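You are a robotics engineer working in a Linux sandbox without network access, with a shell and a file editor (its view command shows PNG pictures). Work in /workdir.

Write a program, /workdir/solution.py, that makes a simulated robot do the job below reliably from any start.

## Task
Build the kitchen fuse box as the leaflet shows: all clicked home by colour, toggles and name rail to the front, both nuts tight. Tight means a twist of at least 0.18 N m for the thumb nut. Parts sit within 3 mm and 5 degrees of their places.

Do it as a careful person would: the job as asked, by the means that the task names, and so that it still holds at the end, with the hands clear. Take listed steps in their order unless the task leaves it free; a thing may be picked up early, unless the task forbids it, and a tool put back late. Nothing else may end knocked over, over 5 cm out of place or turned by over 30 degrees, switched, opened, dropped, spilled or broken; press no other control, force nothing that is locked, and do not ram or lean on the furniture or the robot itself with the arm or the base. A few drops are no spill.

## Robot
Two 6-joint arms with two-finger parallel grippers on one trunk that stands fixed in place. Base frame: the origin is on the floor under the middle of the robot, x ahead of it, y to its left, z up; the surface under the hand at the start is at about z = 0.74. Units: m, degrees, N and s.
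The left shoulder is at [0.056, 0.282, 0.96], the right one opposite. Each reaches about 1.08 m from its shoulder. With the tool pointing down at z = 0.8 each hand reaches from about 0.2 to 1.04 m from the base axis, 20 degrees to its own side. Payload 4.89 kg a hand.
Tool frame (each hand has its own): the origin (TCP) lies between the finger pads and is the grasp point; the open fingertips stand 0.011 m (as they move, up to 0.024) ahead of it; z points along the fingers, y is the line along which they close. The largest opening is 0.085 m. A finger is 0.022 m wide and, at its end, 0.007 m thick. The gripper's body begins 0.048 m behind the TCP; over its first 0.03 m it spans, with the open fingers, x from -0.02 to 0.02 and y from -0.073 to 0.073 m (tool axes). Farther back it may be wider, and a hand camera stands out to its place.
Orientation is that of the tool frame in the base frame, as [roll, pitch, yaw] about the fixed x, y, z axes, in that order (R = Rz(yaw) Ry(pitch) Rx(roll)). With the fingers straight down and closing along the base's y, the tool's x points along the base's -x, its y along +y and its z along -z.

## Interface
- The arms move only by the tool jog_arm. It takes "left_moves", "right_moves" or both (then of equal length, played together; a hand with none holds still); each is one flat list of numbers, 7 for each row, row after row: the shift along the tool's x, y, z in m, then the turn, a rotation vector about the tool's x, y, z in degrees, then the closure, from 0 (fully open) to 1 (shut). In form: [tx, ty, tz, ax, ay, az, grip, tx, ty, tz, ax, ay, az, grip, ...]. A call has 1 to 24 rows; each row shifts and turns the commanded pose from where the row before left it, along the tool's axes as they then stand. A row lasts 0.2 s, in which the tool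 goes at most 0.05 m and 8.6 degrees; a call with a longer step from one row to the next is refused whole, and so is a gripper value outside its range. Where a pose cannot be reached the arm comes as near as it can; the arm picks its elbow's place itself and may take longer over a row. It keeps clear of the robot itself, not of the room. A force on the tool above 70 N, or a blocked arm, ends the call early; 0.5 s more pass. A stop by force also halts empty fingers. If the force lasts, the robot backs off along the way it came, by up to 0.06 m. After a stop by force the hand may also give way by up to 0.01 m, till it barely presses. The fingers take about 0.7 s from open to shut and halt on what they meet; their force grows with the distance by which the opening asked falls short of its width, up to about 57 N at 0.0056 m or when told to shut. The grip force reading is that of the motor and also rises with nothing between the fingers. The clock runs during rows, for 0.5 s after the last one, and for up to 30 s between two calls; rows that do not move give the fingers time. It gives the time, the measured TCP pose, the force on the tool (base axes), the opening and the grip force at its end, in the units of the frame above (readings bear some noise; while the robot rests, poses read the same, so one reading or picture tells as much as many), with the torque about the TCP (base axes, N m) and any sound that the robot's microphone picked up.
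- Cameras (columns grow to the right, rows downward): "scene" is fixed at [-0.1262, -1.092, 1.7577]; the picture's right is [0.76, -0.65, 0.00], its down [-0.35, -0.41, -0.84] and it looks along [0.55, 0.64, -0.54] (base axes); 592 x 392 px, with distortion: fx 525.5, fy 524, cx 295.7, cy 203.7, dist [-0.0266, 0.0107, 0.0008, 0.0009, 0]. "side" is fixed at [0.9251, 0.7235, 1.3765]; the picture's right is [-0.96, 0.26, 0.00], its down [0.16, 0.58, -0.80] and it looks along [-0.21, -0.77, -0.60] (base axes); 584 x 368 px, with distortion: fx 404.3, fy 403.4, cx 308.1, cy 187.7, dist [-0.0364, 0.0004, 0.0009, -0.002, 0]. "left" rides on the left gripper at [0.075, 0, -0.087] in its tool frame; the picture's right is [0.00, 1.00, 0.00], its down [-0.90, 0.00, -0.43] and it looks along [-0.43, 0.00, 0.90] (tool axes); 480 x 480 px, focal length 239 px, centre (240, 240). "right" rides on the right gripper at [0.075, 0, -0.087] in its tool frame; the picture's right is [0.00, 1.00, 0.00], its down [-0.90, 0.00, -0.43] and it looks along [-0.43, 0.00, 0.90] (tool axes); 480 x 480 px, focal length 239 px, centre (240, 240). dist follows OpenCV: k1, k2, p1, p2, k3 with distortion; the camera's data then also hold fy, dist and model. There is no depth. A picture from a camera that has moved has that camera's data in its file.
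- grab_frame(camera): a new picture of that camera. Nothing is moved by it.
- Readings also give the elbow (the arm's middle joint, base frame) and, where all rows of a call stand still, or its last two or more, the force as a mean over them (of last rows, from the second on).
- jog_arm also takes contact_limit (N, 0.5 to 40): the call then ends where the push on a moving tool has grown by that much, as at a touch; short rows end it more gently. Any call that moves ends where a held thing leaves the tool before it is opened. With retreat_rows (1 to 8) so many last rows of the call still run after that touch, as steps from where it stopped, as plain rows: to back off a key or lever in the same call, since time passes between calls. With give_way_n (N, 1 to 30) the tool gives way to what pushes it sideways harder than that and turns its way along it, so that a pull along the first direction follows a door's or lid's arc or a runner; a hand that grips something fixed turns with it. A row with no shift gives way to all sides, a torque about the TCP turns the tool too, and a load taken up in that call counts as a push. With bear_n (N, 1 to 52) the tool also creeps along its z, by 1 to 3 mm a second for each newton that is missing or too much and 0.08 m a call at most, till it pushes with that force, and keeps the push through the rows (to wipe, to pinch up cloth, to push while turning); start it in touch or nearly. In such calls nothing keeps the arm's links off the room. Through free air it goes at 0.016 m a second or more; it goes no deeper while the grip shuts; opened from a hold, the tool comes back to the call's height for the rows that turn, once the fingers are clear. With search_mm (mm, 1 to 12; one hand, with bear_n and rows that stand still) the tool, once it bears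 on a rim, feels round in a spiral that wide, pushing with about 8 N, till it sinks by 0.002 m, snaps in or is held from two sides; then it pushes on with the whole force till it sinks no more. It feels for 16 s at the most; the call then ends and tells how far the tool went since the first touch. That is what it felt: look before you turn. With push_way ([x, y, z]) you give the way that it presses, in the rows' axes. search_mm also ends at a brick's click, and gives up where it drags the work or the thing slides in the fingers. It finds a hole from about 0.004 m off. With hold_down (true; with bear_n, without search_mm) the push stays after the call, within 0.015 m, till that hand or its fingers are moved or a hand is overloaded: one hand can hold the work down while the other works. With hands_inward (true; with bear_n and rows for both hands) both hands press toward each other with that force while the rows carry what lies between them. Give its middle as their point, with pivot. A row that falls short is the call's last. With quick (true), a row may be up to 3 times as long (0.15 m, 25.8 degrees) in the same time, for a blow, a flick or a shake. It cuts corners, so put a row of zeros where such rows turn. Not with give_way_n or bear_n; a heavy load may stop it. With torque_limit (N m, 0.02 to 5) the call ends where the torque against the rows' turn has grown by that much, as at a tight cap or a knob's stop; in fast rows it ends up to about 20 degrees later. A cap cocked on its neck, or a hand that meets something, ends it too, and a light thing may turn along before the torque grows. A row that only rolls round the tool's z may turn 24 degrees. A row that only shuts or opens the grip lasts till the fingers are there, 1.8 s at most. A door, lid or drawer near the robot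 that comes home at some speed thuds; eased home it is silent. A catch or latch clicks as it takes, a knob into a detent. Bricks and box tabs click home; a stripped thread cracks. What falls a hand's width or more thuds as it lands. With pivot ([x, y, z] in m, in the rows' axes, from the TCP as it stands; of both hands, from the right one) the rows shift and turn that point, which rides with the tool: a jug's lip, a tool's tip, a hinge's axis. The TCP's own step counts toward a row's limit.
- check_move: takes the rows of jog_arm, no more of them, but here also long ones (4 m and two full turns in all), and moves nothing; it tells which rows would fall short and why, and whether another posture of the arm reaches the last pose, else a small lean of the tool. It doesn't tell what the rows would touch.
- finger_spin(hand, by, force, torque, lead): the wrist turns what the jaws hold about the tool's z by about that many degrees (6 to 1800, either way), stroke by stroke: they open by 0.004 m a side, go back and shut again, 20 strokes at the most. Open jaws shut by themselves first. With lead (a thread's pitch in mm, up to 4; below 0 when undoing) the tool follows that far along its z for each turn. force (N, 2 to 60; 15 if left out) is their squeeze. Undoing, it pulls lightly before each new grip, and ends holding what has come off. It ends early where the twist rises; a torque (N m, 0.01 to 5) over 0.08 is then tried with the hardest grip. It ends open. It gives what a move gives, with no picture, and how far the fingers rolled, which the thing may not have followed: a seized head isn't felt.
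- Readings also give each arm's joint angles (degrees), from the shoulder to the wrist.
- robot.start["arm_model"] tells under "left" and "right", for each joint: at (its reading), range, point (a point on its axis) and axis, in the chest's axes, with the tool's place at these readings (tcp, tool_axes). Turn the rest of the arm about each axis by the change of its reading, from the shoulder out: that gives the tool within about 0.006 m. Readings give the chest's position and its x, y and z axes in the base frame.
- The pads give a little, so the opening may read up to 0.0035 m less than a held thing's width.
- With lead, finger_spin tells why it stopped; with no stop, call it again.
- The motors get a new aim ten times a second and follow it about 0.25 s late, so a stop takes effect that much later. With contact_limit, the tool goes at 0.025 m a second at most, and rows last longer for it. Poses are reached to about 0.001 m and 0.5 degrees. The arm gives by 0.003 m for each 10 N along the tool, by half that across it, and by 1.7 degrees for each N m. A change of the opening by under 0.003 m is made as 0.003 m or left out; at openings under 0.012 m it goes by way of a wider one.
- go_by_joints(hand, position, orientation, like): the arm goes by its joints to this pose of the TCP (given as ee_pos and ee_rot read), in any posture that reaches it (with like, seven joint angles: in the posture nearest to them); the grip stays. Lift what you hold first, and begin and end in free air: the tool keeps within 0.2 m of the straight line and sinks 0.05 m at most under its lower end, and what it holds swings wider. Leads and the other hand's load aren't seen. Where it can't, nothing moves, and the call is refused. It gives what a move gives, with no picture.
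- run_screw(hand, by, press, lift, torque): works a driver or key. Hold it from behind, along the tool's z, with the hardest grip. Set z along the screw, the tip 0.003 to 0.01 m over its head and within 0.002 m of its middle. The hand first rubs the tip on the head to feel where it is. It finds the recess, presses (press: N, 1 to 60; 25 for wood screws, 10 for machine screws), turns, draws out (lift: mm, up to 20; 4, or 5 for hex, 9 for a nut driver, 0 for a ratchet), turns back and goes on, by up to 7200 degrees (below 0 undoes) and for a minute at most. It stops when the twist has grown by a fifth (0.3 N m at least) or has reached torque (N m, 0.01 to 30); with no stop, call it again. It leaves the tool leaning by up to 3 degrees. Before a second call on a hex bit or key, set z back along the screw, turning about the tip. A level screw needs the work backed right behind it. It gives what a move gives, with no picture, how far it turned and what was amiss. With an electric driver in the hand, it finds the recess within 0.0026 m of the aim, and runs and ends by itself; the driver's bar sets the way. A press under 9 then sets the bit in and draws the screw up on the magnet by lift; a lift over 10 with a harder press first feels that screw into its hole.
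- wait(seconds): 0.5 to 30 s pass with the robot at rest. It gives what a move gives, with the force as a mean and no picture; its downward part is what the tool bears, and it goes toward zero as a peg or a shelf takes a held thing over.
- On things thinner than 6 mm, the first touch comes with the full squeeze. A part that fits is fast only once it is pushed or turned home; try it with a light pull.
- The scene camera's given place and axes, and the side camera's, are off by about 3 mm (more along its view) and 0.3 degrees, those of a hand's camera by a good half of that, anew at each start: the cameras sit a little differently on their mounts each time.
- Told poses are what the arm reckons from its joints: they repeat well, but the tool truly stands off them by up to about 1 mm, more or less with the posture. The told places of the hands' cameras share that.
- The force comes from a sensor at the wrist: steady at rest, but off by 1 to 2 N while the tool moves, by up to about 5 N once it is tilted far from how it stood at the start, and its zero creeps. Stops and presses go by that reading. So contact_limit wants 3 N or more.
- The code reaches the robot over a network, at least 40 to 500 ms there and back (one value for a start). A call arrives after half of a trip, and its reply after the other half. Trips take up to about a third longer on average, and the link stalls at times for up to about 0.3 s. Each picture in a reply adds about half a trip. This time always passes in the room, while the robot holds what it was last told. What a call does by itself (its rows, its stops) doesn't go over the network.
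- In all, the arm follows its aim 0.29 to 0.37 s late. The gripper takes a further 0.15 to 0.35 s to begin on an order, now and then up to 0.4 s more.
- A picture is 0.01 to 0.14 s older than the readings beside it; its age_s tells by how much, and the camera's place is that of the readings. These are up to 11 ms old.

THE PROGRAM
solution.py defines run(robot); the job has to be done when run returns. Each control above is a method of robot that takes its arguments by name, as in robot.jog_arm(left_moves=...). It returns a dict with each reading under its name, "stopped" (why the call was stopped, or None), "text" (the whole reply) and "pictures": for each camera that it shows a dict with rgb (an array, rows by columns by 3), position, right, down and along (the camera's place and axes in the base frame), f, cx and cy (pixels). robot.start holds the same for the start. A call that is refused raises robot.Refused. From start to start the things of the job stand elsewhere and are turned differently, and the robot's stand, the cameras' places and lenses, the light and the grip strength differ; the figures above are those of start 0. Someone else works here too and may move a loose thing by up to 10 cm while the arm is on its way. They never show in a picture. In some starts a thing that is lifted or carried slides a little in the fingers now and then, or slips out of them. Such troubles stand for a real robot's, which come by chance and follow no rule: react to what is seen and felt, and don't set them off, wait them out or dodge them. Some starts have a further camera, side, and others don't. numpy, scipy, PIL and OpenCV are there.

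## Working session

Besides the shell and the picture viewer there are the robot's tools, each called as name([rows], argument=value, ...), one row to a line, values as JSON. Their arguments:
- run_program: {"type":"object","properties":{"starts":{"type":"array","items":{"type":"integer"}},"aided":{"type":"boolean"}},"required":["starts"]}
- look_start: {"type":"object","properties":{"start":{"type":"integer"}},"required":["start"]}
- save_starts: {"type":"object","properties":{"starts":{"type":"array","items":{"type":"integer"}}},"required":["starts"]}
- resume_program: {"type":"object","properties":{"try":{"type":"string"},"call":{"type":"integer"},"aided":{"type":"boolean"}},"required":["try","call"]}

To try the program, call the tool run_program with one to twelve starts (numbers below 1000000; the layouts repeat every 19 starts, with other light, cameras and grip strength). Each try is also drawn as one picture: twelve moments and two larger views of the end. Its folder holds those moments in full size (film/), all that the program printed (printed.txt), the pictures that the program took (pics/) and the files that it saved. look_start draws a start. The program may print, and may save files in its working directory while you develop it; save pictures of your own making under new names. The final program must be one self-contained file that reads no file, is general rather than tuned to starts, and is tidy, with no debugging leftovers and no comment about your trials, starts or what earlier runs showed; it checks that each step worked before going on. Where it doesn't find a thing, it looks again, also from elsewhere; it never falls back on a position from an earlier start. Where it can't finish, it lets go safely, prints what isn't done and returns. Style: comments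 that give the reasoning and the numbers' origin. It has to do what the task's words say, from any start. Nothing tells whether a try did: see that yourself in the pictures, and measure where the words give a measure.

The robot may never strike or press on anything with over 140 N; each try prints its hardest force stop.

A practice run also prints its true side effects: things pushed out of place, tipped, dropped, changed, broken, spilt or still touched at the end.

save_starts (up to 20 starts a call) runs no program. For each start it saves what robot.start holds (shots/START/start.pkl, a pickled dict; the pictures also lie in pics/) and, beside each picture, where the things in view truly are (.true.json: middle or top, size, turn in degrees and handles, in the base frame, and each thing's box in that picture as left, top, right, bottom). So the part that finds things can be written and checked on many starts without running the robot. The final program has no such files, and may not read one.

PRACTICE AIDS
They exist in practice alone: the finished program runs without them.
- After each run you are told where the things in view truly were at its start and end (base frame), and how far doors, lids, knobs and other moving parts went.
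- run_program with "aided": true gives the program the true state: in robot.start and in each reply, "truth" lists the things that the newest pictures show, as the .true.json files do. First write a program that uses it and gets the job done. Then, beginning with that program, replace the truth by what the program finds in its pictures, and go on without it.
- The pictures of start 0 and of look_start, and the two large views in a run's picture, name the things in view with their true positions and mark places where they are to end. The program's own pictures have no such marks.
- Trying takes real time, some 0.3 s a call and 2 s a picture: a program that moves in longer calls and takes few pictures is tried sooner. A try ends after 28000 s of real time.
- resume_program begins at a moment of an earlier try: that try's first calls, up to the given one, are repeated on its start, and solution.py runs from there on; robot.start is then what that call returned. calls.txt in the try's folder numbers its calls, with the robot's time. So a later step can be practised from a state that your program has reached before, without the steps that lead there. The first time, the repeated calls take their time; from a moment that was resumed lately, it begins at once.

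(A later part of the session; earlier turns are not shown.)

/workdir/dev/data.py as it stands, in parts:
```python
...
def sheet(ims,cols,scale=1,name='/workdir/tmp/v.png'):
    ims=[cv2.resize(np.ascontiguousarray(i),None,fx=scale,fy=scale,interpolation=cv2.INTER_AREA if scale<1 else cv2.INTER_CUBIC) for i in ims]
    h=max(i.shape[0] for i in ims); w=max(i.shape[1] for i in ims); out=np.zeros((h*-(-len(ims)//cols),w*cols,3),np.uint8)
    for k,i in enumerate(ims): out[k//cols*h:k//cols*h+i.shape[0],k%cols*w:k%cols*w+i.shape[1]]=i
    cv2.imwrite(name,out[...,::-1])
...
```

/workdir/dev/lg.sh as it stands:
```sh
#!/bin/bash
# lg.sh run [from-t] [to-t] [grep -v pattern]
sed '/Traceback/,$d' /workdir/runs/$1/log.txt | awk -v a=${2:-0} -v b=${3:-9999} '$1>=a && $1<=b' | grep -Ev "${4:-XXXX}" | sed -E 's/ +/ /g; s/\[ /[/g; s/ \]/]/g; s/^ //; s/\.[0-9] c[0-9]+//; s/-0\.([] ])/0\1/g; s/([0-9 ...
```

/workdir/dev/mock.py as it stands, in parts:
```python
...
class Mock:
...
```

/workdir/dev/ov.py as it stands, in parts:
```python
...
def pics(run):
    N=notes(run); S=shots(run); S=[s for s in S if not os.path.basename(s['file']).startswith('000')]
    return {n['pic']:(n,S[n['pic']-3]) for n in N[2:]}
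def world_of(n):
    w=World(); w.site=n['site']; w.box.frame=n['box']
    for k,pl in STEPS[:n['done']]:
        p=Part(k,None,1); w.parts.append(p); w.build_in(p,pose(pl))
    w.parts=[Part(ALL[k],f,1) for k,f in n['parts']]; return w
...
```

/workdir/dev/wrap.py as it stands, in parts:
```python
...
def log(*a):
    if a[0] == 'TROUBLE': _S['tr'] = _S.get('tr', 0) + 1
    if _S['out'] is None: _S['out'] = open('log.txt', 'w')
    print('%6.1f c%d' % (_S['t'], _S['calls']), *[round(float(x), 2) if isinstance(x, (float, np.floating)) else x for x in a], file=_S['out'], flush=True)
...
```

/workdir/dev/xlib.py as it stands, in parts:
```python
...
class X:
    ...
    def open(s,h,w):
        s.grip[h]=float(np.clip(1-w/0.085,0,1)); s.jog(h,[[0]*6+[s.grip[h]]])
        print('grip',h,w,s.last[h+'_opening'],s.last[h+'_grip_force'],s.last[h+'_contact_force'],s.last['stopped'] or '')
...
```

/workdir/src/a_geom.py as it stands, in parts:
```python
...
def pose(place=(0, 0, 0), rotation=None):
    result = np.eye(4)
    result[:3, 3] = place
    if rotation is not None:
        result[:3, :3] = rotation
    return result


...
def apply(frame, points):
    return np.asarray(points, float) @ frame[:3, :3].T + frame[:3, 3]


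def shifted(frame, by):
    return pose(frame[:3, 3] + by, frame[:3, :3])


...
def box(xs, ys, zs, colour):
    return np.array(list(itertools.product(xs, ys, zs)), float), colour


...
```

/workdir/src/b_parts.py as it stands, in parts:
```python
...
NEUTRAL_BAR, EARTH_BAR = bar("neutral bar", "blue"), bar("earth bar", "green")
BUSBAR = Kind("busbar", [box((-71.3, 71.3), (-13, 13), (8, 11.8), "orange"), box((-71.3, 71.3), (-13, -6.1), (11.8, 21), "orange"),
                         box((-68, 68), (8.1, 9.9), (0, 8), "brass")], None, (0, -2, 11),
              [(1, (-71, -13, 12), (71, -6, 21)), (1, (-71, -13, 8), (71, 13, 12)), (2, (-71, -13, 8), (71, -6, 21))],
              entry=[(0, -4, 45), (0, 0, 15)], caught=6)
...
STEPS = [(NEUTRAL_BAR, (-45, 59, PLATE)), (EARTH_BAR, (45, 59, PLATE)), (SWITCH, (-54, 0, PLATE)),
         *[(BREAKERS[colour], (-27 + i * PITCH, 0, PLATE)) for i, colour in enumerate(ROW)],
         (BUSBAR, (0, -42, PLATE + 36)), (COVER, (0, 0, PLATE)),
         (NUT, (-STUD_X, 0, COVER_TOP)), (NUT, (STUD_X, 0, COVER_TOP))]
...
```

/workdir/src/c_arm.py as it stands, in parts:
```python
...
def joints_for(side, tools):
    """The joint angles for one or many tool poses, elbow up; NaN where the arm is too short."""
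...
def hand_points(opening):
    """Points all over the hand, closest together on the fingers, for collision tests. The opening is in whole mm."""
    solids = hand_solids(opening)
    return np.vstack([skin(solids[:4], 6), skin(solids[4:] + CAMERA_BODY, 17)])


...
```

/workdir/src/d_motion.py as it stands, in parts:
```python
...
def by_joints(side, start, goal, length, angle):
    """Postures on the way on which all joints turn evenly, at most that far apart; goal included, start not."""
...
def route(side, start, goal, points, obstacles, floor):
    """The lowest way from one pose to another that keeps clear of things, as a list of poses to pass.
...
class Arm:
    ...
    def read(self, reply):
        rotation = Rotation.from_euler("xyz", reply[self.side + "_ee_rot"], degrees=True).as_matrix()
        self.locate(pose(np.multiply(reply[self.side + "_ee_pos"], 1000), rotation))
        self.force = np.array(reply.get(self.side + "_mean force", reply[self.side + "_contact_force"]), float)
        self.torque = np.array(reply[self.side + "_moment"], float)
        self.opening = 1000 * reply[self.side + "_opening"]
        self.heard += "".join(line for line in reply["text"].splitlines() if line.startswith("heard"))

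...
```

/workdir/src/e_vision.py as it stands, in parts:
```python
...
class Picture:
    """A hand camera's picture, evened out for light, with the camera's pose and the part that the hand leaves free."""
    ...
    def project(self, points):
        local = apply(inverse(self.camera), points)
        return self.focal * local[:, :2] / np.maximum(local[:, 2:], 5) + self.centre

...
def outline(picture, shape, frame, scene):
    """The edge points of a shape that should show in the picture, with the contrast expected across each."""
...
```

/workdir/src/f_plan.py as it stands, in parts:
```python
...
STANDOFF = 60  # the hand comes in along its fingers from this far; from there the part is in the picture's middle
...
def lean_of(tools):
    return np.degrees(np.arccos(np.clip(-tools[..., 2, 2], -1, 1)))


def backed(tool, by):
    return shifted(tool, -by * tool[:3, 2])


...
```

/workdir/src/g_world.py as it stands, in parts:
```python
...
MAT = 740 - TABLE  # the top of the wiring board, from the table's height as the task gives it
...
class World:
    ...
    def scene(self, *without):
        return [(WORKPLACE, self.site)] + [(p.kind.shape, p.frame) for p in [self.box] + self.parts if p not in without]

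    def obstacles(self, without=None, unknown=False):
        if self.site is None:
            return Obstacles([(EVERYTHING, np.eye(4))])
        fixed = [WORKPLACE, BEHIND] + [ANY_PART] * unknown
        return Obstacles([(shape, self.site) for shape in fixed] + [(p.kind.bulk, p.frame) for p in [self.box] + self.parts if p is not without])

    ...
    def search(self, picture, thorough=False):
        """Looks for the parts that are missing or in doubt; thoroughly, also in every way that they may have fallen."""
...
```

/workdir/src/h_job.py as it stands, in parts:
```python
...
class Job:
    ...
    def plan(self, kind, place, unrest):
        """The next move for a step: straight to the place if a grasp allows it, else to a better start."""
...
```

```bash
cd /workdir; cat dev/ov.py dev/data.py dev/mock.py dev/p1.py; cat runs/009_start51/printed.txt | head -30; sed -n 1,30p runs/009_start51/calls.txt
```

```text
# ov.py run pic[,pic..] kind : overlay of the believed pose on the pictures (note taken BEFORE the fit of that picture; 'n' uses next note)
from p1 import *
ALL={k.name:k for k in KIND.values()}
def notes(run):
    out=[]; f=open(f'/workdir/runs/{run}/notes.pkl','rb')
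    while True:
        try: out.append(pickle.load(f))
        except EOFError: return out
def pics(run):
    N=notes(run); S=shots(run); S=[s for s in S if not os.path.basename(s['file']).startswith('000')]
    return {n['pic']:(n,S[n['pic']-3]) for n in N[2:]}
def world_of(n):
    w=World(); w.site=n['site']; w.box.frame=n['box']
    for k,pl in STEPS[:n['done']]:
        p=Part(k,None,1); w.parts.append(p); w.build_in(p,pose(pl))
    w.parts=[Part(ALL[k],f,1) for k,f in n['parts']]; return w
def zoom(pic,items,centre,half=70,z=4,raw=None):
    u=np.clip(np.round(pic.project(np.array([centre]))[0]).astype(int),half,480-half); o=u-half
    im=np.clip(255*(pic.rgb/255.).clip(0,2)**0.7,0,255).astype(np.uint8)[o[1]:o[1]+2*half,o[0]:o[0]+2*half]; im=cv2.resize(im,None,fx=z,fy=z,interpolation=cv2.INTER_CUBIC)
    for shape,frame,scene,col in items:
        ch,_=outline(pic,shape,frame,scene)
        for q in pic.project(apply(frame,shape.edge_points[ch])): cv2.circle(im,tuple(np.round((q-o+0.5)*z-0.5).astype(int).tolist()),1,col,-1)
    return im
def true_of(n,kind,near):
    c=[np.array(t['centre'])*1000 for t in n['truth'] or [] if KIND.get(t['name']) is kind]
    return min(c,key=lambda c:np.linalg.norm(c-near)) if c else None
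if __name__=='__main__':
    ims=[]
    for spec in sys.argv[1:]:
        run,k,name=spec.split(':'); n,s=pics(run)[int(k)]; w=world_of(n); pic=Picture(s,n['mount'],n['opening'])
        cand=[p for p in w.parts if p.kind.name.startswith(name)]; part=min(cand,key=lambda p:np.linalg.norm(p.frame[:3,3]-pic.tool[:3,3])); scene=w.scene(part)
        mid=apply(part.frame,part.kind.shape.middle); t=true_of(n,part.kind,mid)
        if n['load']: res=fit_held(pic,part.kind,part.frame,scene)
        else: res=fit_lying(pic,part.kind,part.frame,scene,7)
        tight=judged(pic,part.kind,fit(pic,part.kind.shape,part.frame,scene,(8,8,.7,.4,.4,8),7),scene)
        print(spec,'prior',t-mid,'res %.2f'%res[0],t-apply(res[2],part.kind.shape.middle),'tight %.2f'%tight[0],t-apply(tight[2],part.kind.shape.middle),np.array(data.LAST['judged'].last))
        ims.append(zoom(pic,[(part.kind.shape,tight[2],scene,(255,0,255))],mid))
    sheet(ims,3)
import glob,json,pickle,cv2,numpy as np,os,re
from mock import truth_of
BOX={int(k):v for k,v in json.load(open('/workdir/dev/box.json')).items()}
def shot(f):
    f=os.path.splitext(f)[0]; d=json.load(open(f+'.json')); d={k:(np.array(v) if isinstance(v,list) else v) for k,v in d.items()}
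    d['rgb']=cv2.imread(f+'.png')[...,::-1].copy(); d['side']='left' if f.endswith('left') else 'right'; d['file']=f; return d
def shots(run): return [shot(f) for f in sorted(glob.glob(f'/workdir/runs/{run}/pics/*.png')) if re.search('left|right',os.path.basename(f))]
SURVEYS=sorted(int(d.split('start')[1]) for d in glob.glob('/workdir/runs/007_*'))
def sheet(ims,cols,scale=1,name='/workdir/tmp/v.png'):
    ims=[cv2.resize(np.ascontiguousarray(i),None,fx=scale,fy=scale,interpolation=cv2.INTER_AREA if scale<1 else cv2.INTER_CUBIC) for i in ims]
    h=max(i.shape[0] for i in ims); w=max(i.shape[1] for i in ims); out=np.zeros((h*-(-len(ims)//cols),w*cols,3),np.uint8)
    for k,i in enumerate(ims): out[k//cols*h:k//cols*h+i.shape[0],k%cols*w:k%cols*w+i.shape[1]]=i
    cv2.imwrite(name,out[...,::-1])
def load(pattern='[a-z]_*.py'):
    g={'log':lambda *a:None,'__name__':'builtins'}
    for f in sorted(glob.glob('/workdir/src/'+pattern)): exec(compile(open(f).read(),f,'exec'),g)
    class G(dict): pass
    global LAST; LAST=g
    return {k:v for k,v in g.items() if not k.startswith('__')}
"""Kinematic stand-in for the robot: no physics, blank pictures."""
import pickle,json,numpy as np
from scipy.spatial.transform import Rotation as R_
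def truth_of(start):
    import glob
    out={}
    for f in glob.glob(f'/workdir/shots/{start}/pics/*.true.json'):
        d=json.load(open(f)); d=d if isinstance(d,list) else d.get('things',d)
        for t in d: out[(t['name'],tuple(np.round(t['centre'],2)))]=t
    return list(out.values())
class Mock:
    class Refused(Exception): pass
    def __init__(s,start):
        s.start=pickle.load(open(f'/workdir/shots/{start}/start.pkl','rb')); s.start['truth']=truth_of(start); s.t=0; s.calls=0
        s.T={h:(np.array(s.start[h+'_ee_pos']),R_.from_euler('xyz',s.start[h+'_ee_rot'],degrees=True).as_matrix()) for h in('left','right')}
        s.w={'left':.085,'right':.085}
    def reply(s):
        r=dict(stopped=None,text='',t=s.t,truth=s.start['truth'])
        for h,(p,R) in s.T.items():
            r.update({h+'_ee_pos':p.round(4).tolist(),h+'_ee_rot':R_.from_matrix(R).as_euler('xyz',degrees=True).round(1).tolist(),h+'_contact_force':[0,0,0],h+'_moment':[0,0,0],h+'_opening':s.w[h]})
        return r
    def jog_arm(s,**k):
        s.calls+=1
        for h in s.T:
            rows=np.reshape(k.get(h+'_moves',[]),(-1,7)); assert len(rows)<=24
            for r in rows:
                assert np.linalg.norm(r[:3])<=.05 and (np.linalg.norm(r[3:6])<=8.6 or not r[:5].any() and abs(r[5])<=24) and 0<=r[6]<=1,r
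                p,R=s.T[h]; s.T[h]=(p+R@r[:3],R@R_.from_rotvec(r[3:6],degrees=True).as_matrix()); s.w[h]=.085*(1-r[6]); s.t+=.2
        s.t+=.8
        return s.reply()
    def grab_frame(s,camera):
        r=dict(text='',stopped=None,truth=s.start['truth']); r['pictures']={camera:s.start['pictures'][camera]}; s.t+=.4; return r
# planner over all layouts, kinematic only
from v2 import *
g=load('[a-h]_*.py'); globals().update(g)
import data; data.LAST['log']=lambda *a: print(*a) if V else None
from mock import Mock
KIND={'fuse box cover':COVER,'earth leakage switch':SWITCH,'hob breaker':BREAKERS['yellow'],'appliance breaker':BREAKERS['blue'],'socket breaker':BREAKERS['grey'],'light breaker':BREAKERS['red'],'neutral bar':NEUTRAL_BAR,'earth bar':EARTH_BAR,'comb busbar':BUSBAR,'thumb nut':NUT}
V=len(sys.argv)>2
def setup(L,flip):
    m=Mock(L); job=Job(m); w=job.world; w.site=w.box.frame=pose((*BOX[L],MAT),turn(-90*Z)); w.box.score=1; seen=[]
    for t in truth_of(L):
        if t['name'] not in KIND: continue
        k=KIND[t['name']]; c=np.array(t['centre'])*1000
        if any(np.linalg.norm(c-s)<5 for s in seen): continue
        seen.append(c)
        if t['tilt']<30: f=pose(rotation=turn(t['yaw']*Z))
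        else:
            r=k.rests[1]; long=r[:3,1] if k is SWITCH else r[:3,0]
            f=pose(rotation=turn((t['yaw']+(90 if k is SWITCH else 0)+180*flip-np.degrees(np.arctan2(long[1],long[0])))*Z)@r[:3,:3])
        f=shifted(f,c-apply(f,k.shape.middle)); low=apply(f,k.shape.corners)[:,2].min()
        if k is not BUSBAR: f=shifted(f,((MAT if low>745 else MAT+TABLE)-low)*Z)
        w.parts.append(Part(k,f,1))
    return m,job
if __name__=='__main__':
 for L in map(int,sys.argv[1].split(',')):
  for flip in(0,1):
    m,job=setup(L,flip); w=job.world; out=[]; t0=time.time()
    job.park(); job.arm=job.arms[1]
    try:
      for kind,place in STEPS:
        o=''
        for n in range(6):
            mv=job.plan(kind,pose(place),0); job.use(mv.arm); arm=job.arm; part=mv.part
            o+=f"{arm.side[0].upper()}{lean_of(part.frame@mv.grasp):.0f}/{lean_of(mv.target@mv.grasp):.0f}({mv.cost:.0f})"+(mv.facts.split(')')[0]+')' if not mv.facts.startswith('(0, 0)') else '')+('' if part.kind is kind else '!'+part.kind.name)
            job.travel(backed(part.frame@mv.approach,STANDOFF),mv.opening); arm.line(part.frame@mv.approach); arm.set_opening(mv.width); arm.load,arm.hold,arm.width=part,inverse(mv.grasp),mv.width
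            arm.line(shifted(arm.tool,35*Z)); job.travel(shifted(mv.target,mv.target[:3,:3]@kind.entry[0]*0+w.site[:3,:3]@kind.entry[0] if mv.seats else 30*Z)@mv.grasp); arm.line(mv.target@mv.grasp); job.let_go(mv.release); part.frame=mv.target
            if mv.seats: w.build_in(part,pose(place)); break
        else: o+='FAIL'
        out.append(o)
    except Exception as e: out.append('EXC '+repr(e))
    print(L,flip,'t=%.0f cpu=%.0f'%(m.t,time.time()-t0),' '.join(out),flush=True)
Trying again: the left hand was stopped on its way: out of reach
Trying again: the left hand was stopped on its way: out of reach
Trying again: the busbar does not go into its place
Trying again: the busbar is not as it was seen
Trying again: the busbar is not as it was seen
Trying again: the busbar is not as it was seen
Trying again: the fingers have missed the busbar
Trying again: the fingers have missed the busbar
                                              ^^^^^^^^^^^^^^^^^^^^^^^^^^^^^^
SystemError: dev limit

1 3.4 s jog_arm
2 5.4 s jog_arm
3 5.5 s grab_frame
4 8.6 s jog_arm
5 8.7 s grab_frame
6 13.9 s jog_arm
7 14.0 s grab_frame
8 21.0 s jog_arm
9 25.4 s jog_arm
10 25.4 s grab_frame
11 29.4 s jog_arm
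12 29.5 s grab_frame
13 32.8 s jog_arm
14 35.1 s jog_arm
15 35.1 s grab_frame
16 36.5 s jog_arm
17 40.7 s jog_arm
18 40.8 s grab_frame
19 43.4 s jog_arm
20 44.7 s jog_arm
21 45.9 s jog_arm
22 50.1 s jog_arm
23 51.4 s jog_arm
24 52.6 s jog_arm
25 54.0 s jog_arm
26 55.7 s jog_arm
27 55.8 s grab_frame
28 56.9 s jog_arm
29 59.4 s jog_arm
30 61.6 s jog_arm
```

```bash
cd /workdir/dev; export OMP_NUM_THREADS=1 OPENBLAS_NUM_THREADS=1; cat > q1.py <<'E'
from ov import *
run='009_start51'; P=pics(run); ims=[]
for k in (5,6,64,66):
    n,s=P[k]; w=world_of(n) if n['site'] is not None else None
    pic=Picture(s,n['mount'],n['opening'])
    im=s['rgb'].copy()
    c=[p for p in w.parts if p.kind is BUSBAR]
    if c:
        ch,_=outline(pic,BUSBAR.shape,c[0].frame,w.scene(c[0]))
        for q in pic.project(apply(c[0].frame,BUSBAR.shape.edge_points[ch])): cv2.circle(im,tuple(np.round(q).astype(int).tolist()),0,(255,0,255),-1)
    ims.append(im)
sheet(ims,2)
E
python q1.py
```

```text
(no output)
```

View /workdir/tmp/v.png

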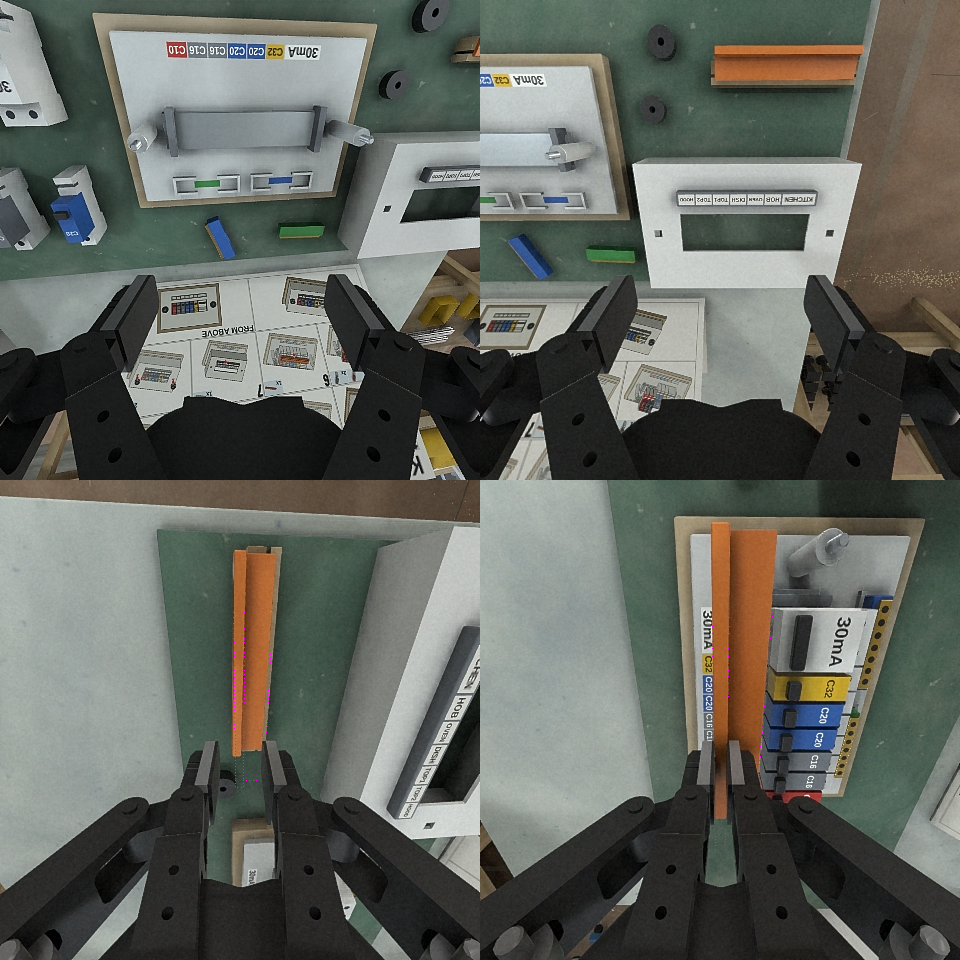

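```bash
cd /workdir; dev/lg.sh 009_start66 0 9999 'press|eased|  off|  at |  pic |  box |held|shut|contact|STOP  2' | cut -c1-140 | head -90
```

```text
4 STEP neutral bar
6 find_box 0.67 0.9 [857.2 -100.55 750.8]
11 found grey breaker 0.8 [259.52 79.47 36.0] up [0 0 1]
11 found earth leakage switch 0.7 [168.4 -109.24 17.5] up [1 0 0]
11 found grey breaker 0.7 [374.9 -51.27 36.1] up [0 0 1]
11 found blue breaker 0.7 [189.47 79.5 36.0] up [0 0 1]
11 found yellow breaker 0.7 [330.11 79.39 36.0] up [0 0 1]
11 found red breaker 0.7 [321.7 -51.33 36.0] up [0 0 1]
11 found blue breaker 0.7 [269.4 -51.16 36.0] up [0 0 1]
11 found earth bar 0.6 [-34.19 189.31 6.9] up [0 1 0]
11 found neutral bar 0.5 [158.5 133.59 7.0] up [0 1 0]
17 found cover 0.8 [-277.87 89.39 36.5] up [0 0 1]
17 found neutral bar 0.7 [159.43 133.52 7.0] up [0 1 0]
22 found thumb nut 0.8 [-190.7 -40.83 7.0] up [0 0 1]
22 found thumb nut 0.6 [-191.1 -101.03 7.0] up [0 0 1]
22 found busbar 0.5 [-316.3 -79.14 23.6] up [0.01 0.01 1]
22 plan neutral bar right put (-10, 0) cost 133 tests 87/6770 room 2.4 5.1 zone 2 lean 10 10 w 22.0 60 32 tip [14.2 -0.03 11]
27 review neutral bar 0.82 1.0 [-0.75 0.71 0.0] [0 -0.03 0.7]
46 put [-0.17 0.7 -0.7] [0.2 0.1 0.6]
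50 plan neutral bar right put (0, 0) cost 99 tests 2/174 room 1.6 2.0 zone 1 lean 40 50 w 70.0 85.0 80 tip [0 1.65 10.3]
55 review neutral bar 0.67 1.0 [-1.18 0.8 -0.0] [0 0 -0.0]
76 put [0.75 0.29 1.0] [-0.2 -0.3 2.8]
79 plan neutral bar right seat (0, 0) cost 54 tests 144/772 room 6.0 4.1 zone 0 lean 10 10 w 14.0 30 24 tip [-0.51 0 11.9]
85 review neutral bar 0.62 1.0 [-1.7 -0.1 0.0] [-0.01 0.01 0.3]
99 TROUBLE the neutral bar has left the fingers
105 found neutral bar 0.7 [-13.93 136.6 7] up [0 1 0]
105 plan neutral bar right put (0, 0) cost 119 tests 5/122 room 1.6 2.0 zone 1 lean 40 50 w 70.0 85.0 80 tip [0 1.65 10.3]
112 review earth bar 0.83 1.0 [-2.6 0.24 0.0] [0 0.01 0.8]
112 review neutral bar 0.77 1.0 [-1.94 0.47 0.0] [0 0.01 0.0]
136 put [0.5 -0.48 11.3] [0.8 -1.9 0.3]
139 plan neutral bar right seat (0, 0) cost 56 tests 60/832 room 6.0 2.6 zone 0 lean 10 10 w 14.0 30 24 tip [-0.25 0 10.4]
145 review neutral bar 0.02 1.0 [1.07 2.27 0] [0 0 0.8]
145 found neutral bar 0.6 [-20.6 -225.0 -3.7] up [0 1 0]
145 TROUBLE the neutral bar is not as it was seen
148 plan neutral bar right put (0, 0) cost 105 tests 3/240 room 1.6 2.0 zone 1 lean 40 50 w 70.0 85.0 80 tip [0 1.65 10.3]
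152 review neutral bar 0.73 1.0 [-0.52 0.8 -0.0] [0.01 0 -0.3]
168 TROUBLE the neutral bar has left the fingers
173 found thumb nut 0.7 [-193 -101.42 7.0] up [0 0 1]
173 found neutral bar 0.7 [87.6 -225.0 -3.6] up [0 1 0]
173 plan neutral bar right put (0, 0) cost 103 tests 18/240 room 2.1 3.5 zone 1 lean 60 30 w 70.0 85.0 80 tip [0 4.61 8.9]
179 review neutral bar 0.63 1.0 [0.3 -0.2 -0.0] [0.01 0 -0.1]
200 put [-0.3 -0.03 2.4] [1.1 0.1 0.4]
204 plan neutral bar right seat (0, 0) cost 61 tests 4/772 room 5.6 1.6 zone 0 lean 10 10 w 14.0 30 24 tip [0.27 0 7.4]
208 review neutral bar 0.11 1.0 [-0.01 2.53 0] [0 0 -0.4]
208 found neutral bar 0.5 [-6.4 -228.34 0.5] up [0 0 1]
208 TROUBLE the neutral bar is not as it was seen
211 plan neutral bar right seat (0, 0) cost 57 tests 4/711 room 5.6 1.6 zone 0 lean 10 10 w 14.0 30 24 tip [-0.27 0 7.4]
213 review neutral bar 0.55 1.0 [-0.04 0.1 -0.0] [0 0.0 -0.1]
244 STEP earth bar
244 plan earth bar right put (0, 0) cost 161 tests 16/1546 room 1.6 5.6 zone 1 lean 40 40 w 70.0 85.0 80 tip [0 5.64 14.7]
249 review earth bar 0.85 1.0 [-0.5 -0.0 -0.0] [0 0.0 -0.2]
268 put [0.8 -0.0 -0.9] [1.2 -1.5 0]
271 plan earth bar right put (0, 0) cost 98 tests 58/240 room 2.1 3.5 zone 1 lean 60 30 w 70.0 85.0 80 tip [0 4.61 8.9]
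281 review earth bar 0.60 1.0 [-1.05 1.0 -0.0] [0 0.01 0.2]
302 put [0.79 0.77 2.6] [1.5 -1 -0.6]
305 plan earth bar right seat (0, 0) cost 22 tests 94/1388 room 6.0 4.6 zone 0 lean 0 0 w 14.0 30 24 tip [0 0 10.5]
310 review earth bar 0.13 1.0 [-1.2 -0.17 0] [0 -0.0 -0.5]
310 found earth bar 0.5 [-6.9 -225.57 0.5] up [0 0 1]
310 TROUBLE the earth bar is not as it was seen
313 plan earth bar right seat (0, 0) cost 22 tests 14/1388 room 6.0 3.1 zone 0 lean 0 0 w 14.0 30 24 tip [0 0 9]
315 review earth bar 0.61 1.0 [0.07 0.0 -0.0] [0 -0.0 -0.2]
360 STEP earth leakage switch
360 plan earth leakage switch right seat (0, 0) cost 131 tests 39/103 room 6.0 5.7 zone 0 lean 60 30 w 45.0 61 55 tip [12.26 0 48.2]
366 review earth leakage switch 0.78 1.0 [5.2 -6.84 0.0] [-0.0 -0.01 5.0]
366 TROUBLE the earth leakage switch is not as it was seen
370 plan earth leakage switch right seat (0, 0) cost 134 tests 36/103 room 6.0 5.7 zone 0 lean 60 30 w 45.0 61 55 tip [12.26 0 48.2]
372 review earth leakage switch 0.79 1.0 [-0.05 0.1 -0.0] [0 0 -0.0]
413 STEP yellow breaker
413 plan yellow breaker right seat (0, 0) cost 24 tests 29/704 room 5.4 3.0 zone 0 lean 0 0 w 45.0 61 55 tip [4 0 51]
418 review grey breaker 0.74 1.0 [-0.99 2 0.2] [-0.0 -0.06 0.2]
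418 review yellow breaker 0.75 1.0 [-1 2.1 0.1] [-0.0 -0.0 -0.1]
418 review red breaker 0.76 1.0 [-0.65 1.7 -0.0] [0.0 -0.03 0.2]
455 STEP blue breaker
455 plan blue breaker right seat (0, 0) cost 20 tests 54/730 room 6.0 6.0 zone 0 lean 0 0 w 45.0 61 55 tip [8 0 46.5]
459 review blue breaker 0.74 1.0 [-1.09 1.45 0.2] [0.05 0.01 0.1]
499 STEP blue breaker
499 plan blue breaker right seat (0, 0) cost 21 tests 52/784 room 6.0 6.0 zone 0 lean 0 0 w 45.0 61 55 tip [8 0 46.5]
504 review grey breaker 0.63 1.0 [-0.57 1.41 0.0] [0.0 -0.0 -0.0]
504 review blue breaker 0.67 1.0 [-0.32 1.33 0.1] [-0.0 -0.07 0.2]
541 STEP grey breaker
541 plan grey breaker right seat (0, 0) cost 20 tests 54/842 room 6.0 6.0 zone 0 lean 0 0 w 45.0 61 55 tip [8 0 46.5]
546 review grey breaker 0.79 1.0 [0.1 -0.6 -0.0] [0.08 0.04 0.0]
558 TROUBLE the grey breaker has left the fingers
563 found grey breaker 0.7 [305.99 82.29 8.5] up [-1 0 0]
563 plan grey breaker right seat (0, 0) cost 39 tests 84/842 room 4.5 3.0 zone 0 lean 0 0 w 45.0 61 55 tip [4 0 58.5]
576 review grey breaker 0.72 1.0 [-0.0 -1.6 -0.0] [-0.03 0.01 0.1]
616 STEP grey breaker
616 plan grey breaker right put (0, 0) cost 111 tests 126/25443 room 6.0 6.0 zone 0 lean 0 0 w 45.0 61 55 tip [2 0 59]
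621 review grey breaker 0.66 1.0 [-1.3 -0.77 0] [0.01 0.0 -0.0]
639 put [0.1 -0.43 0.2] [0.2 0.6 0.9]
```

```bash
cd /workdir; dev/lg.sh 009_start63 0 235 'press|eased|  off|  at |  pic [0-9]+ (left|right)$|  box |contact|STOP  2' | cut -c1-140 | head -70; grep -h TROUBLE runs/009_start59/log.txt runs/009_start63/log.txt
```

```text
3 STEP neutral bar
6 find_box 0.85 1.0 [655.7 -50.49 750.7]
10 found grey breaker 0.8 [260.17 80.95 36.0] up [0 0 1]
10 found blue breaker 0.7 [190.15 80.82 36] up [0 0 1]
10 found yellow breaker 0.7 [330.34 80.98 36.0] up [0 0 1]
10 found red breaker 0.7 [322.3 -49.54 36.0] up [0 0 1]
10 found blue breaker 0.7 [270.1 -49.47 36.0] up [0 0 1]
10 found grey breaker 0.7 [375.6 -49.56 36.1] up [0 0 1]
10 found earth leakage switch 0.7 [245.9 -132.83 17.5] up [1 0 0]
10 found neutral bar 0.6 [71.03 131.67 6.9] up [0 1 0]
16 found thumb nut 0.7 [-190.4 -100.01 7.0] up [0 0 1]
16 found neutral bar 0.7 [70.77 131.73 7] up [0 1 0]
16 found thumb nut 0.6 [-183.3 -48.04 7.0] up [0 0 1]
20 found cover 0.9 [-277.02 89.38 36.4] up [0 0 1]
42 found busbar 0.8 [-314.9 -79.36 23.2] up [0 0.05 1]
46 found earth bar 0.7 [-2.9 -144.37 6.9] up [0 1 0]
46 plan neutral bar right put (0, 0) cost 98 tests 115/27048 room 5.0 5.0 zone 1 lean 0 0 w 70.0 85.0 80 tip [0 -2 9]
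49 review neutral bar 0.82 1.0 [0.17 0.66 0.0] [0 0 -0.2]
56 shut 70.1 [-0.21 0.14 0.6]
56 pic 13 right true-est [1.8 0.37 0.0] tilt 90
62 pic 14 right true-est [1.9 -0.3 -0.2] tilt 90
62 held 0.71 other 0.81 moved [0.48 0.02 0.7] [-0.79 0.01 2.7] [-0.0 -2.99 0.0]
65 put [-0.32 0.3 -0.9] [-0.2 -0.1 1.1]
68 plan neutral bar right put (0, 0) cost 97 tests 2/115 room 1.6 2.0 zone 1 lean 40 50 w 70.0 85.0 80 tip [0 1.65 10.3]
72 review neutral bar 0.65 1.0 [0.2 -0.2 -0.0] [0 0 0.0]
78 shut 70.1 [0.45 0.44 2.4]
78 pic 16 right true-est [1.5 -0.06 1.3] tilt 90
85 pic 17 right true-est [0.7 -0.64 0.6] tilt 0
85 held 0.56 other 0.63 moved [0.5 0.06 0.3] [2.08 0.0 -0.4] [-0.48 6.54 0.1]
88 put [0.4 -0.44 0.3] [1.1 -0.7 -0.7]
91 plan neutral bar right seat (0, 0) cost 21 tests 77/3588 room 6.0 4.6 zone 0 lean 0 0 w 14.0 30 24 tip [0 0 10.5]
96 review neutral bar 0.64 1.0 [-0.35 0.1 -0.0] [0.0 -0.0 -0.4]
102 shut 13.9 [-0.1 -0.15 0.6]
102 pic 19 right true-est [-0.6 -0.55 0.5] tilt 0
108 pic 20 right true-est [-0.3 -0.91 0.3] tilt 0
108 held 0.55 other 0.57 moved [0.06 0.0 -0.1] [0.4 0.0 -0.4] [-0.01 1.03 0.0]
110 pic 21 right true-est [0.5 -0.22 1.3] tilt 0
110 held 0.57 other 0.59 moved [-0.0 -0.0 -0.1] [1.2 -0.0 -1.4] [0.03 0.1 -0.0]
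121 STEP earth bar
121 plan earth bar right put (0, 0) cost 101 tests 2/268 room 1.6 2.0 zone 1 lean 40 50 w 70.0 85.0 80 tip [0 1.65 10.3]
126 review earth bar 0.53 1.0 [-1.4 -0.81 0.0] [0 0 1.4]
133 STOP  1 (right hand): the held thing left the tool
133 shut 0.0 [2.72 1.51 3.8]
133 TROUBLE the fingers have missed the earth bar
136 plan earth bar right put (0, 0) cost 103 tests 2/268 room 1.6 2.0 zone 1 lean 40 50 w 70.0 85.0 80 tip [0 1.65 10.3]
138 review earth bar 0.10 1.0 [-3.6 -3.08 0] [0 0 -0.4]
138 found earth bar 0.4 [5.3 -174.6 -3.7] up [0 1 0]
138 TROUBLE the earth bar is not as it was seen
140 plan earth bar right put (0, 0) cost 89 tests 5/56456 room 3.5 3.5 zone 2 lean 0 0 w 22.0 38 32 tip [0 -3.5 11]
144 review earth bar 0.56 1.0 [0.0 -0.15 0] [0 0 2.2]
150 shut 22.0 [-0.2 -0.28 0.5]
150 pic 26 right true-est [1.58 0.41 0.4] tilt 91
154 pic 27 right true-est [0.9 0.36 0.7] tilt 91
154 held 0.60 other 0.67 moved [0.06 0.14 0.3] [-1.8 -0.15 4.6] [-0.1 -4.02 0.2]
157 put [-0.6 -0.1 -0.3] [-0.5 -0.1 0.9]
160 plan earth bar right put (0, 0) cost 105 tests 2/314 room 1.6 2.0 zone 1 lean 40 50 w 70.0 85.0 80 tip [0 1.65 10.3]
165 review earth bar 0.67 1.0 [0.4 -2.0 -0.0] [0 0 -0.4]
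172 shut 70.1 [0.88 0.15 0.5]
172 pic 29 right true-est [2.0 -0.76 1.8] tilt 90
179 pic 30 right true-est [1.2 -0.9 1.7] tilt 1
179 held 0.25 other 0.49 moved [0.59 0.01 0.6] [0.4 -0.09 1.5] [0.3 -4.0 -0.1]
183 put [-0.6 -0.95 0.7] [1 -1 -1.9]
186 plan earth bar right seat (0, 0) cost 28 tests 66/3480 room 6.0 6.0 zone 0 lean 0 0 w 14.0 30 24 tip [0 0 12]
191 review earth bar 0.69 1.0 [0.99 0.88 0.0] [0 0 0.0]
197 shut 13.9 [-0.1 -0.34 0.2]
197 pic 32 right true-est [1.74 0.36 0.5] tilt 0
203 pic 33 right true-est [1.0 -0.13 0.7] tilt 0
203 held 0.59 other 0.60 moved [0.25 0.03 0.1] [-0.41 0.02 0.9] [-0.0 -0.45 0.1]
206 pic 34 right true-est [0.7 -0.8 -0.0] tilt 0
206 held 0.58 other 0.60 moved [0.1 -0.02 0.1] [-1.3 -0.04 1.7] [-0.0 -0.83 0.0]
 512.4 c263 TROUBLE the cover does not sit right
 517.7 c266 TROUBLE the cover is not as it was seen
 133.4 c64 TROUBLE the fingers have missed the earth bar
 138.5 c68 TROUBLE the earth bar is not as it was seen
 560.6 c304 TROUBLE the cover does not sit right
 572.9 c310 TROUBLE the fingers have missed the cover
 620.0 c336 TROUBLE the cover does not sit right
 632.7 c342 TROUBLE the fingers have missed the cover
 675.5 c367 TROUBLE the cover does not sit right
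 687.2 c373 TROUBLE the fingers have missed the cover
```

```bash
cd /workdir; dev/lg.sh 009_start66 640 9999 'press|eased|  off|  at |  pic |  box |held|shut|contact|STOP  2' | cut -c1-140 | head -30; grep -h -B3 -A1 "left the fingers" runs/009_start{66,56}/log.txt runs/008_start40/log.txt | grep -E "STOP|HEARD|TROUBLE" | cut -c1-150;  grep -A12 Traceback runs/009_start66/log.txt | tail -8 | cut -c1-150
```

```text
643 plan grey breaker right put (0, 0) cost 78 tests 22/3824 room 4.5 4.3 zone 0 lean 50 40 w 45.0 61 55 tip [-4.45 0 47.8]
647 review grey breaker 0.77 1.0 [-0.89 0.5 -0.0] [-0.01 0.01 0.2]
666 put [0.5 -0.93 1.1] [-0.4 -0.3 1.9]
670 plan grey breaker right seat (0, 0) cost 23 tests 48/954 room 6.0 6.0 zone 0 lean 0 0 w 45.0 61 55 tip [8 0 46.5]
673 review grey breaker 0.70 1.0 [0.5 -0.86 0.0] [-0.0 -0.03 0.1]
712 STEP red breaker
712 plan red breaker right seat (0, 0) cost 21 tests 46/842 room 6.0 6.0 zone 0 lean 0 0 w 45.0 61 55 tip [8 0 46.5]
717 review red breaker 0.73 1.0 [-0.0 -1.85 0.1] [-0.08 0.0 -0.1]
756 STEP busbar
756 plan busbar left seat (0, 0) cost 58 tests 24/168 room 6.0 6.0 zone 0 lean 1 0 w 7.0 23 17 tip [-4 -9.5 15]
768 review thumb nut 0.50 0.9 [-1.1 -2.3 -0.0] [-0.04 0.02 0]
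768 review busbar 0.87 0.9 [-2.0 -0.8 -0.4] [0.43 0.5 -0.5]
803 STEP cover
803 plan cover right put (0, 0) cost 143 tests 7/2944 room 6.0 5.0 zone 0 lean 50 50 w 16.0 32 26 tip [38.6 -44 71.9]
  99.5 c41   STOP stopped in row 18 (right hand): the held thing left the tool; the commanded pose is now the measured one
  99.5 c41 TROUBLE the neutral bar has left the fingers
 168.0 c68   STOP stopped in row 21 (right hand): the held thing left the tool; the commanded pose is now the measured one
 168.0 c68 TROUBLE the neutral bar has left the fingers
 558.0 c250   STOP stopped in row 4 (right hand): the held thing left the tool; the commanded pose is now the measured one
 558.0 c250 TROUBLE the grey breaker has left the fingers
 329.2 c146   STOP stopped in row 5 (right hand): the held thing left the tool; the commanded pose is now the measured one
 329.2 c146   HEARD ['heard: thud']
 329.2 c146 TROUBLE the earth leakage switch has left the fingers
 461.4 c222   STOP stopped in row 3 (right hand): the held thing left the tool; the commanded pose is now the measured one
 461.4 c222 TROUBLE the blue breaker has left the fingers
 479.1 c231   STOP stopped in row 3 (right hand): the held thing left the tool; the commanded pose is now the measured one
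 479.1 c231 TROUBLE the blue breaker has left the fingers
 480.6 c232   HEARD ['heard: thud, thud']
  99.2 c62   STOP stopped in row 21 (right hand): the held thing left the tool; the commanded pose is now the measured one
  99.2 c62 TROUBLE the earth bar has left the fingers
    job.build()
    ~~~~~~~~~^^
  File "solution.py", line 1685, in build
    self.pick(move)
    ~~~~~~~~~^^^^^^
  File "solution.py", line 1466, in pick
    self.use(move.arm)
    ~~~~~~~~^^^^^^^^^^
```

```bash
cd /workdir; dev/lg.sh 009_start56 0 9999 'press|eased|  off|  at |  pic [0-9]+ (left|right)$|  box |contact|STOP  2|found|review|held|shut|pic' | cut -c1-140 | tail -42; ls runs/009_start56/film
```

```text
3 STEP neutral bar
5 find_box 0.63 1.0 [856.0 -51.64 750.7]
49 plan neutral bar right put (0, 0) cost 147 tests 104/2424 room 2.9 2.9 zone 2 lean 30 30 w 22.0 38 32 tip [-8.45 1.37 11]
73 put [1.17 0.06 0.2] [0.5 -0.4 0.4]
76 plan neutral bar right put (0, 0) cost 99 tests 2/247 room 1.6 2.0 zone 1 lean 40 50 w 70.0 85.0 80 tip [0 1.65 10.3]
101 put [0.73 0.25 10.5] [0 3.5 1]
104 plan neutral bar right seat (0, 0) cost 74 tests 48/844 room 6.0 5.5 zone 0 lean 20 20 w 14.0 30 24 tip [3.95 0 9.8]
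109 TROUBLE the neutral bar is not as it was seen
112 plan neutral bar right put (0, 0) cost 103 tests 43/346 room 2.0 3.5 zone 1 lean 60 30 w 70.0 85.0 80 tip [0 4.61 8.9]
135 put [-0.33 0.19 1.5] [-0.7 1.1 1.2]
138 plan neutral bar right seat (0, 0) cost 77 tests 12/616 room 4.7 4.4 zone 0 lean 20 20 w 14.0 30 24 tip [-4.47 0 8.4]
168 STEP earth bar
168 plan earth bar left put (0, 0) cost 65 tests 4/4543 room 6.0 6.0 zone 0 lean 0 0 w 16.0 32 26 tip [0 -44 64]
204 put [1.6 -0.2 -0.3] [-0.1 -0.1 -1.9]
207 plan earth bar left put (20, 0) cost 194 tests 35/114 room 3.1 3.1 zone 2 lean 50 50 w 22.0 38 32 tip [-17.85 4.53 11]
232 put [2.13 0.44 0.8] [1.1 -0.6 -0.1]
235 plan earth bar left put (0, 0) cost 107 tests 8/169 room 2.1 4.5 zone 1 lean 30 60 w 70.0 85.0 80 tip [0 0.65 14]
265 put [1.4 -0.0 -1.4] [0.7 -0.7 1]
268 plan earth bar right seat (0, 0) cost 121 tests 397/1048 room 1.5 1.9 zone 0 lean 10 10 w 14.0 30 24 tip [-21.45 0 9.7]
311 STEP earth leakage switch
311 plan earth leakage switch right seat (0, 0) cost 135 tests 6/15 room 5.4 5.7 zone 0 lean 60 30 w 45.0 61 55 tip [12.26 0 48.2]
329 HEARD ['heard: thud']
329 TROUBLE the earth leakage switch has left the fingers
333 plan earth leakage switch right seat (0, 0) cost 141 tests 4/15 room 3.4 5.7 zone 0 lean 60 30 w 45.0 54 55 tip [12.26 0 48.2]
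375 STEP yellow breaker
375 plan yellow breaker right seat (0, 0) cost 21 tests 47/548 room 6.0 6.0 zone 0 lean 0 0 w 45.0 61 55 tip [8 0 46.5]
413 STEP blue breaker
413 plan blue breaker right seat (0, 0) cost 20 tests 48/614 room 6.0 6.0 zone 0 lean 0 0 w 45.0 61 55 tip [8 0 46.5]
448 STEP blue breaker
448 plan blue breaker right seat (0, 0) cost 22 tests 48/638 room 6.0 6.0 zone 0 lean 0 0 w 45.0 61 55 tip [8 0 46.5]
461 TROUBLE the blue breaker has left the fingers
466 plan blue breaker right seat (0, 0) cost 24 tests 6/638 room 6.0 3.0 zone 0 lean 0 0 w 45.0 61 55 tip [4 0 48]
479 TROUBLE the blue breaker has left the fingers
480 HEARD ['heard: thud, thud']
554 plan blue breaker right put (0, 0) cost 112 tests 3/868710 room 6.0 6.0 zone 2 lean 38 40 w 17.0 33 27 tip [0 9.83 35.4]
564 TROUBLE the blue breaker is not as it was seen
566 plan blue breaker right put (0, 0) cost 118 tests 26/858799 room 6.0 6.0 zone 2 lean 29 50 w 17.0 33 27 tip [0 -2.96 42.8]
570 TROUBLE the blue breaker is not as it was seen
575 plan blue breaker right put (0, 0) cost 112 tests 6/929079 room 6.0 5.8 zone 1 lean 38 40 w 17.0 33 27 tip [0 -5.21 27.4]
585 TROUBLE the blue breaker is not as it was seen
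591 plan blue breaker right put (0, 0) cost 116 tests 2/862532 room 6.0 6.0 zone 2 lean 38 40 w 17.0 33 27 tip [0 -4.83 39.1]
601 TROUBLE the blue breaker is not as it was seen
00_0s.png
01_33s.png
02_62s.png
03_89s.png
04_117s.png
05_147s.png
06_201s.png
07_258s.png
08_325s.png
09_404s.png
10_505s.png
11_602s.png
```

```bash
cd /workdir/dev; export OMP_NUM_THREADS=1 OPENBLAS_NUM_THREADS=1; dev=.; ./lg.sh 009_start57 95 140 'press|eased|  off|  at |  box |contact|STOP  2' | cut -c1-150; cat > q2.py <<'E'
from ov import *
run='009_start51'; P=pics(run)
n,s=P[10]; w=world_of(n); m=Mock(13); job=Job(m); job.world=w; w.box.score=1
n9,_=P[9]; job.arm=job.arms[0]; job.arm.tool=backed(shifted(n9['tool'],-30*Z),30); job.arm.opening=80
mv=job.plan(NEUTRAL_BAR,pose(STEPS[0][1]),0)
goal=backed(mv.part.frame@mv.approach,STANDOFF); print(lean_of(goal),goal)
st=route('left',job.arm.tool,goal,hand_points(85),w.obstacles(),MAT)
for a,b in zip(st,st[1:]):
    for t,balls in by_joints('left',a,b,47,8.3): print(joints_for('left',t).round(0),t[:3,3].round(0),balls[:,0].min().round(0))
print(m.start['arm_model']['left'] if 0 else [j['range'] for j in m.start['arm_model']['left']['joints']] if isinstance(m.start['arm_model']['left'],dict) and 'joints' in m.start['arm_model']['left'] else m.start['arm_model']['left'].keys())
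E
python q2.py
```

```text
99 pic 17 left true-est [3 -1.25 0.0] tilt 90
99 held 0.72 other 0.73 moved [0.74 0.05 0.5] [0.87 0.06 0.4] [0.12 0.6 -0.0]
101 put [0.17 0.1 -0.9] [0.4 0.1 0.9]
104 plan earth bar left put (0, 0) cost 99 tests 2/256 room 1.6 2.0 zone 1 lean 40 50 w 70.0 85.0 80 tip [0 1.65 10.3]
109 pic 18 left
109 review earth bar 0.68 1.0 [1.3 -0.32 0] [0 0 -0.2]
114 shut 70.1 [-0.1 -1.04 2.7]
114 pic 19 left true-est [1.73 0.93 2.3] tilt 90
121 pic 20 left true-est [2.43 1.44 1.3] tilt 0
121 held 0.37 other 0.69 moved [0.77 0.03 0.7] [2.5 -0.0 -0.3] [0.17 15.6 -0.0]
125 put [1.06 0.28 27.2] [-0.4 1.3 -0.1]
128 plan earth bar left seat (0, 0) cost 22 tests 94/3228 room 6.0 4.6 zone 0 lean 0 0 w 14.0 30 24 tip [0 0 10.5]
129 TROUBLE the left hand was stopped on its way: out of reach
131 plan earth bar left seat (0, 0) cost 23 tests 51/3228 room 6.0 4.6 zone 0 lean 0 0 w 14.0 30 24 tip [0 0 10.5]
136 pic 21 left
136 review earth bar 0.00 1.0 [-2.03 0.38 0] [0 0 -0.6]
136 found earth bar 0.5 [-18.3 -192.6 -1.8] up [-0.04 0.9 -0.1]
136 TROUBLE the earth bar is not as it was seen
137 plan earth bar left put (0, 0) cost 91 tests 54/35055 room 6.0 4.6 zone 1 lean 3 10 w 70.0 85.0 80 tip [0 -0.54 9.0]
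59.99999999990996 [[  0.4   0.5   0.7 524.4]
 [  0.3  -0.9   0.4 -34.5]
 [  0.9  -0.   -0.5 789.8]
 [  0.    0.    0.    1. ]]
[  18.   44.   76.   99.   68. -136.] [607.   9. 822.] 18.0
[  18.   42.   75.   95.   68. -136.] [607.   9. 856.] 18.0
[  18.   40.   73.   92.   68. -136.] [605.  10. 891.] 18.0
[  21.   39.   76.   97.   75. -134.] [598.   8. 869.] 11.0
[  23.   39.   78.  102.   82. -132.] [593.   6. 851.] 5.0
[  26.   39.   80.  108.   89. -129.] [589.   4. 836.] -1.0
[  29.   39.   83.  113.   95. -127.] [587.   2. 827.] -7.0
[  32.   39.   85.  119.  102. -124.] [585.  -2. 821.] -12.0
[  34.   39.   87.  124.  109. -122.] [583.  -6. 820.] -18.0
[  37.   39.   90.  129.  115. -120.] [579. -11. 823.] -23.0
[  40.   39.   92.  135.  122. -117.] [574. -17. 830.] -28.0
[  43.   39.   95.  140.  129. -115.] [566. -22. 841.] -33.0
[  45.   39.   97.  146.  135. -113.] [556. -27. 855.] -38.0
[  48.   39.   99.  151.  142. -110.] [542. -32. 872.] -43.0
[  51.   39.  102.  156.  149. -108.] [524. -35. 891.] -47.0
[  51.   43.  101.  160.  149. -108.] [526. -36. 857.] -47.0
[  51.   47.  101.  163.  149. -108.] [526. -36. 824.] -47.0
[  51.   51.  101.  167.  149. -108.] [524. -35. 790.] -47.0
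dict_keys(['at', 'range', 'point', 'axis', 'slides', 'tcp', 'tool_axes'])
```

```bash
cd /workdir; python - <<'E'
import re,glob
for f in sorted(glob.glob('runs/009*/log.txt')):
    L=open(f).read().splitlines(); plan=''
    for i,l in enumerate(L):
        if ' plan ' in l: plan=re.sub(r'\(0, 0\)|cost.*zone','',l.split('plan')[1].split('lean')[0])
        m=re.search(r'held (\S+) other (\S+) moved (.*)',l)
        if m and float(m[2])>1.15*float(m[1])+.03:
            p=[x for x in L[i-2:i] if 'true-est' in x]
            print(f[14:16],l.split()[0],plan.strip(),m[1],m[2],re.sub(r' +',' ',' '.join(m[3].split('] [')[1:])),'| T',re.sub(r' +',' ',p[-1].split('true-est')[1]) if p else '')
E
```

```text
51 149.3 earth bar left put   1 0.20 0.82  0.07 -0.04 4.51 -0.02 -2.42 0.01] | T  [ 1.96 -0.97 3.29] tilt 3
51 300.2 blue breaker right seat   0 0.26 0.62 -0.26 -0.21 10.2 0.05 -1.76 -0.19] | T  [ 1.32 0.21 10.01] tilt 2
51 500.7 busbar left seat   0 0.46 0.67 -2.32 0.12 -3.82 -0.09 -1.88 0.09] | T  [30.19 -0.42 -3.18] tilt 1
56 96.4 neutral bar right put   1 0.59 0.72  1.59 -0.04 -0.25 0.12 8.48 -0.02] | T  [ 0.88 -0.19 0.68] tilt 1
56 130.6 neutral bar right put   1 0.30 0.57 -2. -0.06 1.24 0.1 -9.44 -0.02] | T  [0.69 0.15 0.64] tilt 0
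57 121.8 earth bar left put   1 0.37 0.69  2.54 -0.08 -0.36 0.17 15.69 -0.01] | T  [2.43 1.44 1.31] tilt 0
57 494.5 busbar left seat   0 0.57 0.72 -2. 0.03 2.59 0.02 -1.34 0.11] | T  [-1.89 0.74 -0.33] tilt 0
57 573.3 cover left seat   0 0.31 0.82 0.63 0.15 7.57 -0.04 -0.13 -0.06] | T  [-0.29 0.7 7.63] tilt 0
59 449.7 busbar right seat   0 0.57 0.77 0.61 0.11 3.98 0.12 0.64 0.14] | T  [ 1.27 -0.04 -0.5 ] tilt 0
63 179.1 earth bar right put   1 0.25 0.49  0.42 -0.09 1.57 0.33 -4.09 -0.13] | T  [ 1.22 -0.9 1.71] tilt 1
63 511.8 busbar right seat   0 0.54 0.79  0.04 -0.08 4.34 -0.09 0.3 0.01] | T  [ 1.19 -0.74 -0.41] tilt 1
63 588.5 cover right seat   0 0.36 0.52  0.2 -0.29 10.96 0.1 0.15 -0.29] | T  [-3.58 -2.58 8.85] tilt 3
63 648.2 cover right seat   0 0.32 0.53  0.59 -0.39 8.28 0.19 1.48 -0.16] | T  [-3.87 -1.59 8.14] tilt 2
66 41.4 neutral bar right put (-10, 0)  2 0.48 0.64 0.6 0.04 2.66 0.02 -5.4 0.14] | T  [ 0.98 -0.27 1.64] tilt 91
66 129.5 neutral bar right put   1 0.60 0.76  1.71 0.01 -0.72 -0.01 8.64 0.03] | T  [1.64 0.04 0.32] tilt 1
66 195.0 neutral bar right put   1 0.46 0.72  4.16 -0.03 -2.84 -0.1 17.27 0.02] | T  [1.41 0.69 0.93] tilt 0
66 296.8 earth bar right put   1 0.53 0.65  3.56 0.03 -2.2 0.18 17.06 -0.03] | T  [0.99 0.31 1.18] tilt 0
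66 687.8 grey breaker right seat   0 0.31 0.54 -1.7 -0.24 4.25 0.2 -1.96 -0.14] | T  [-0.23 0.2 5. ] tilt 2
66 786.3 busbar left seat   0 0.56 0.70 -0.68 -0.06 2.87 -0.05 -2.4 -0.1 ] | T  [ 0.04 0.42 -0.09] tilt 1
```

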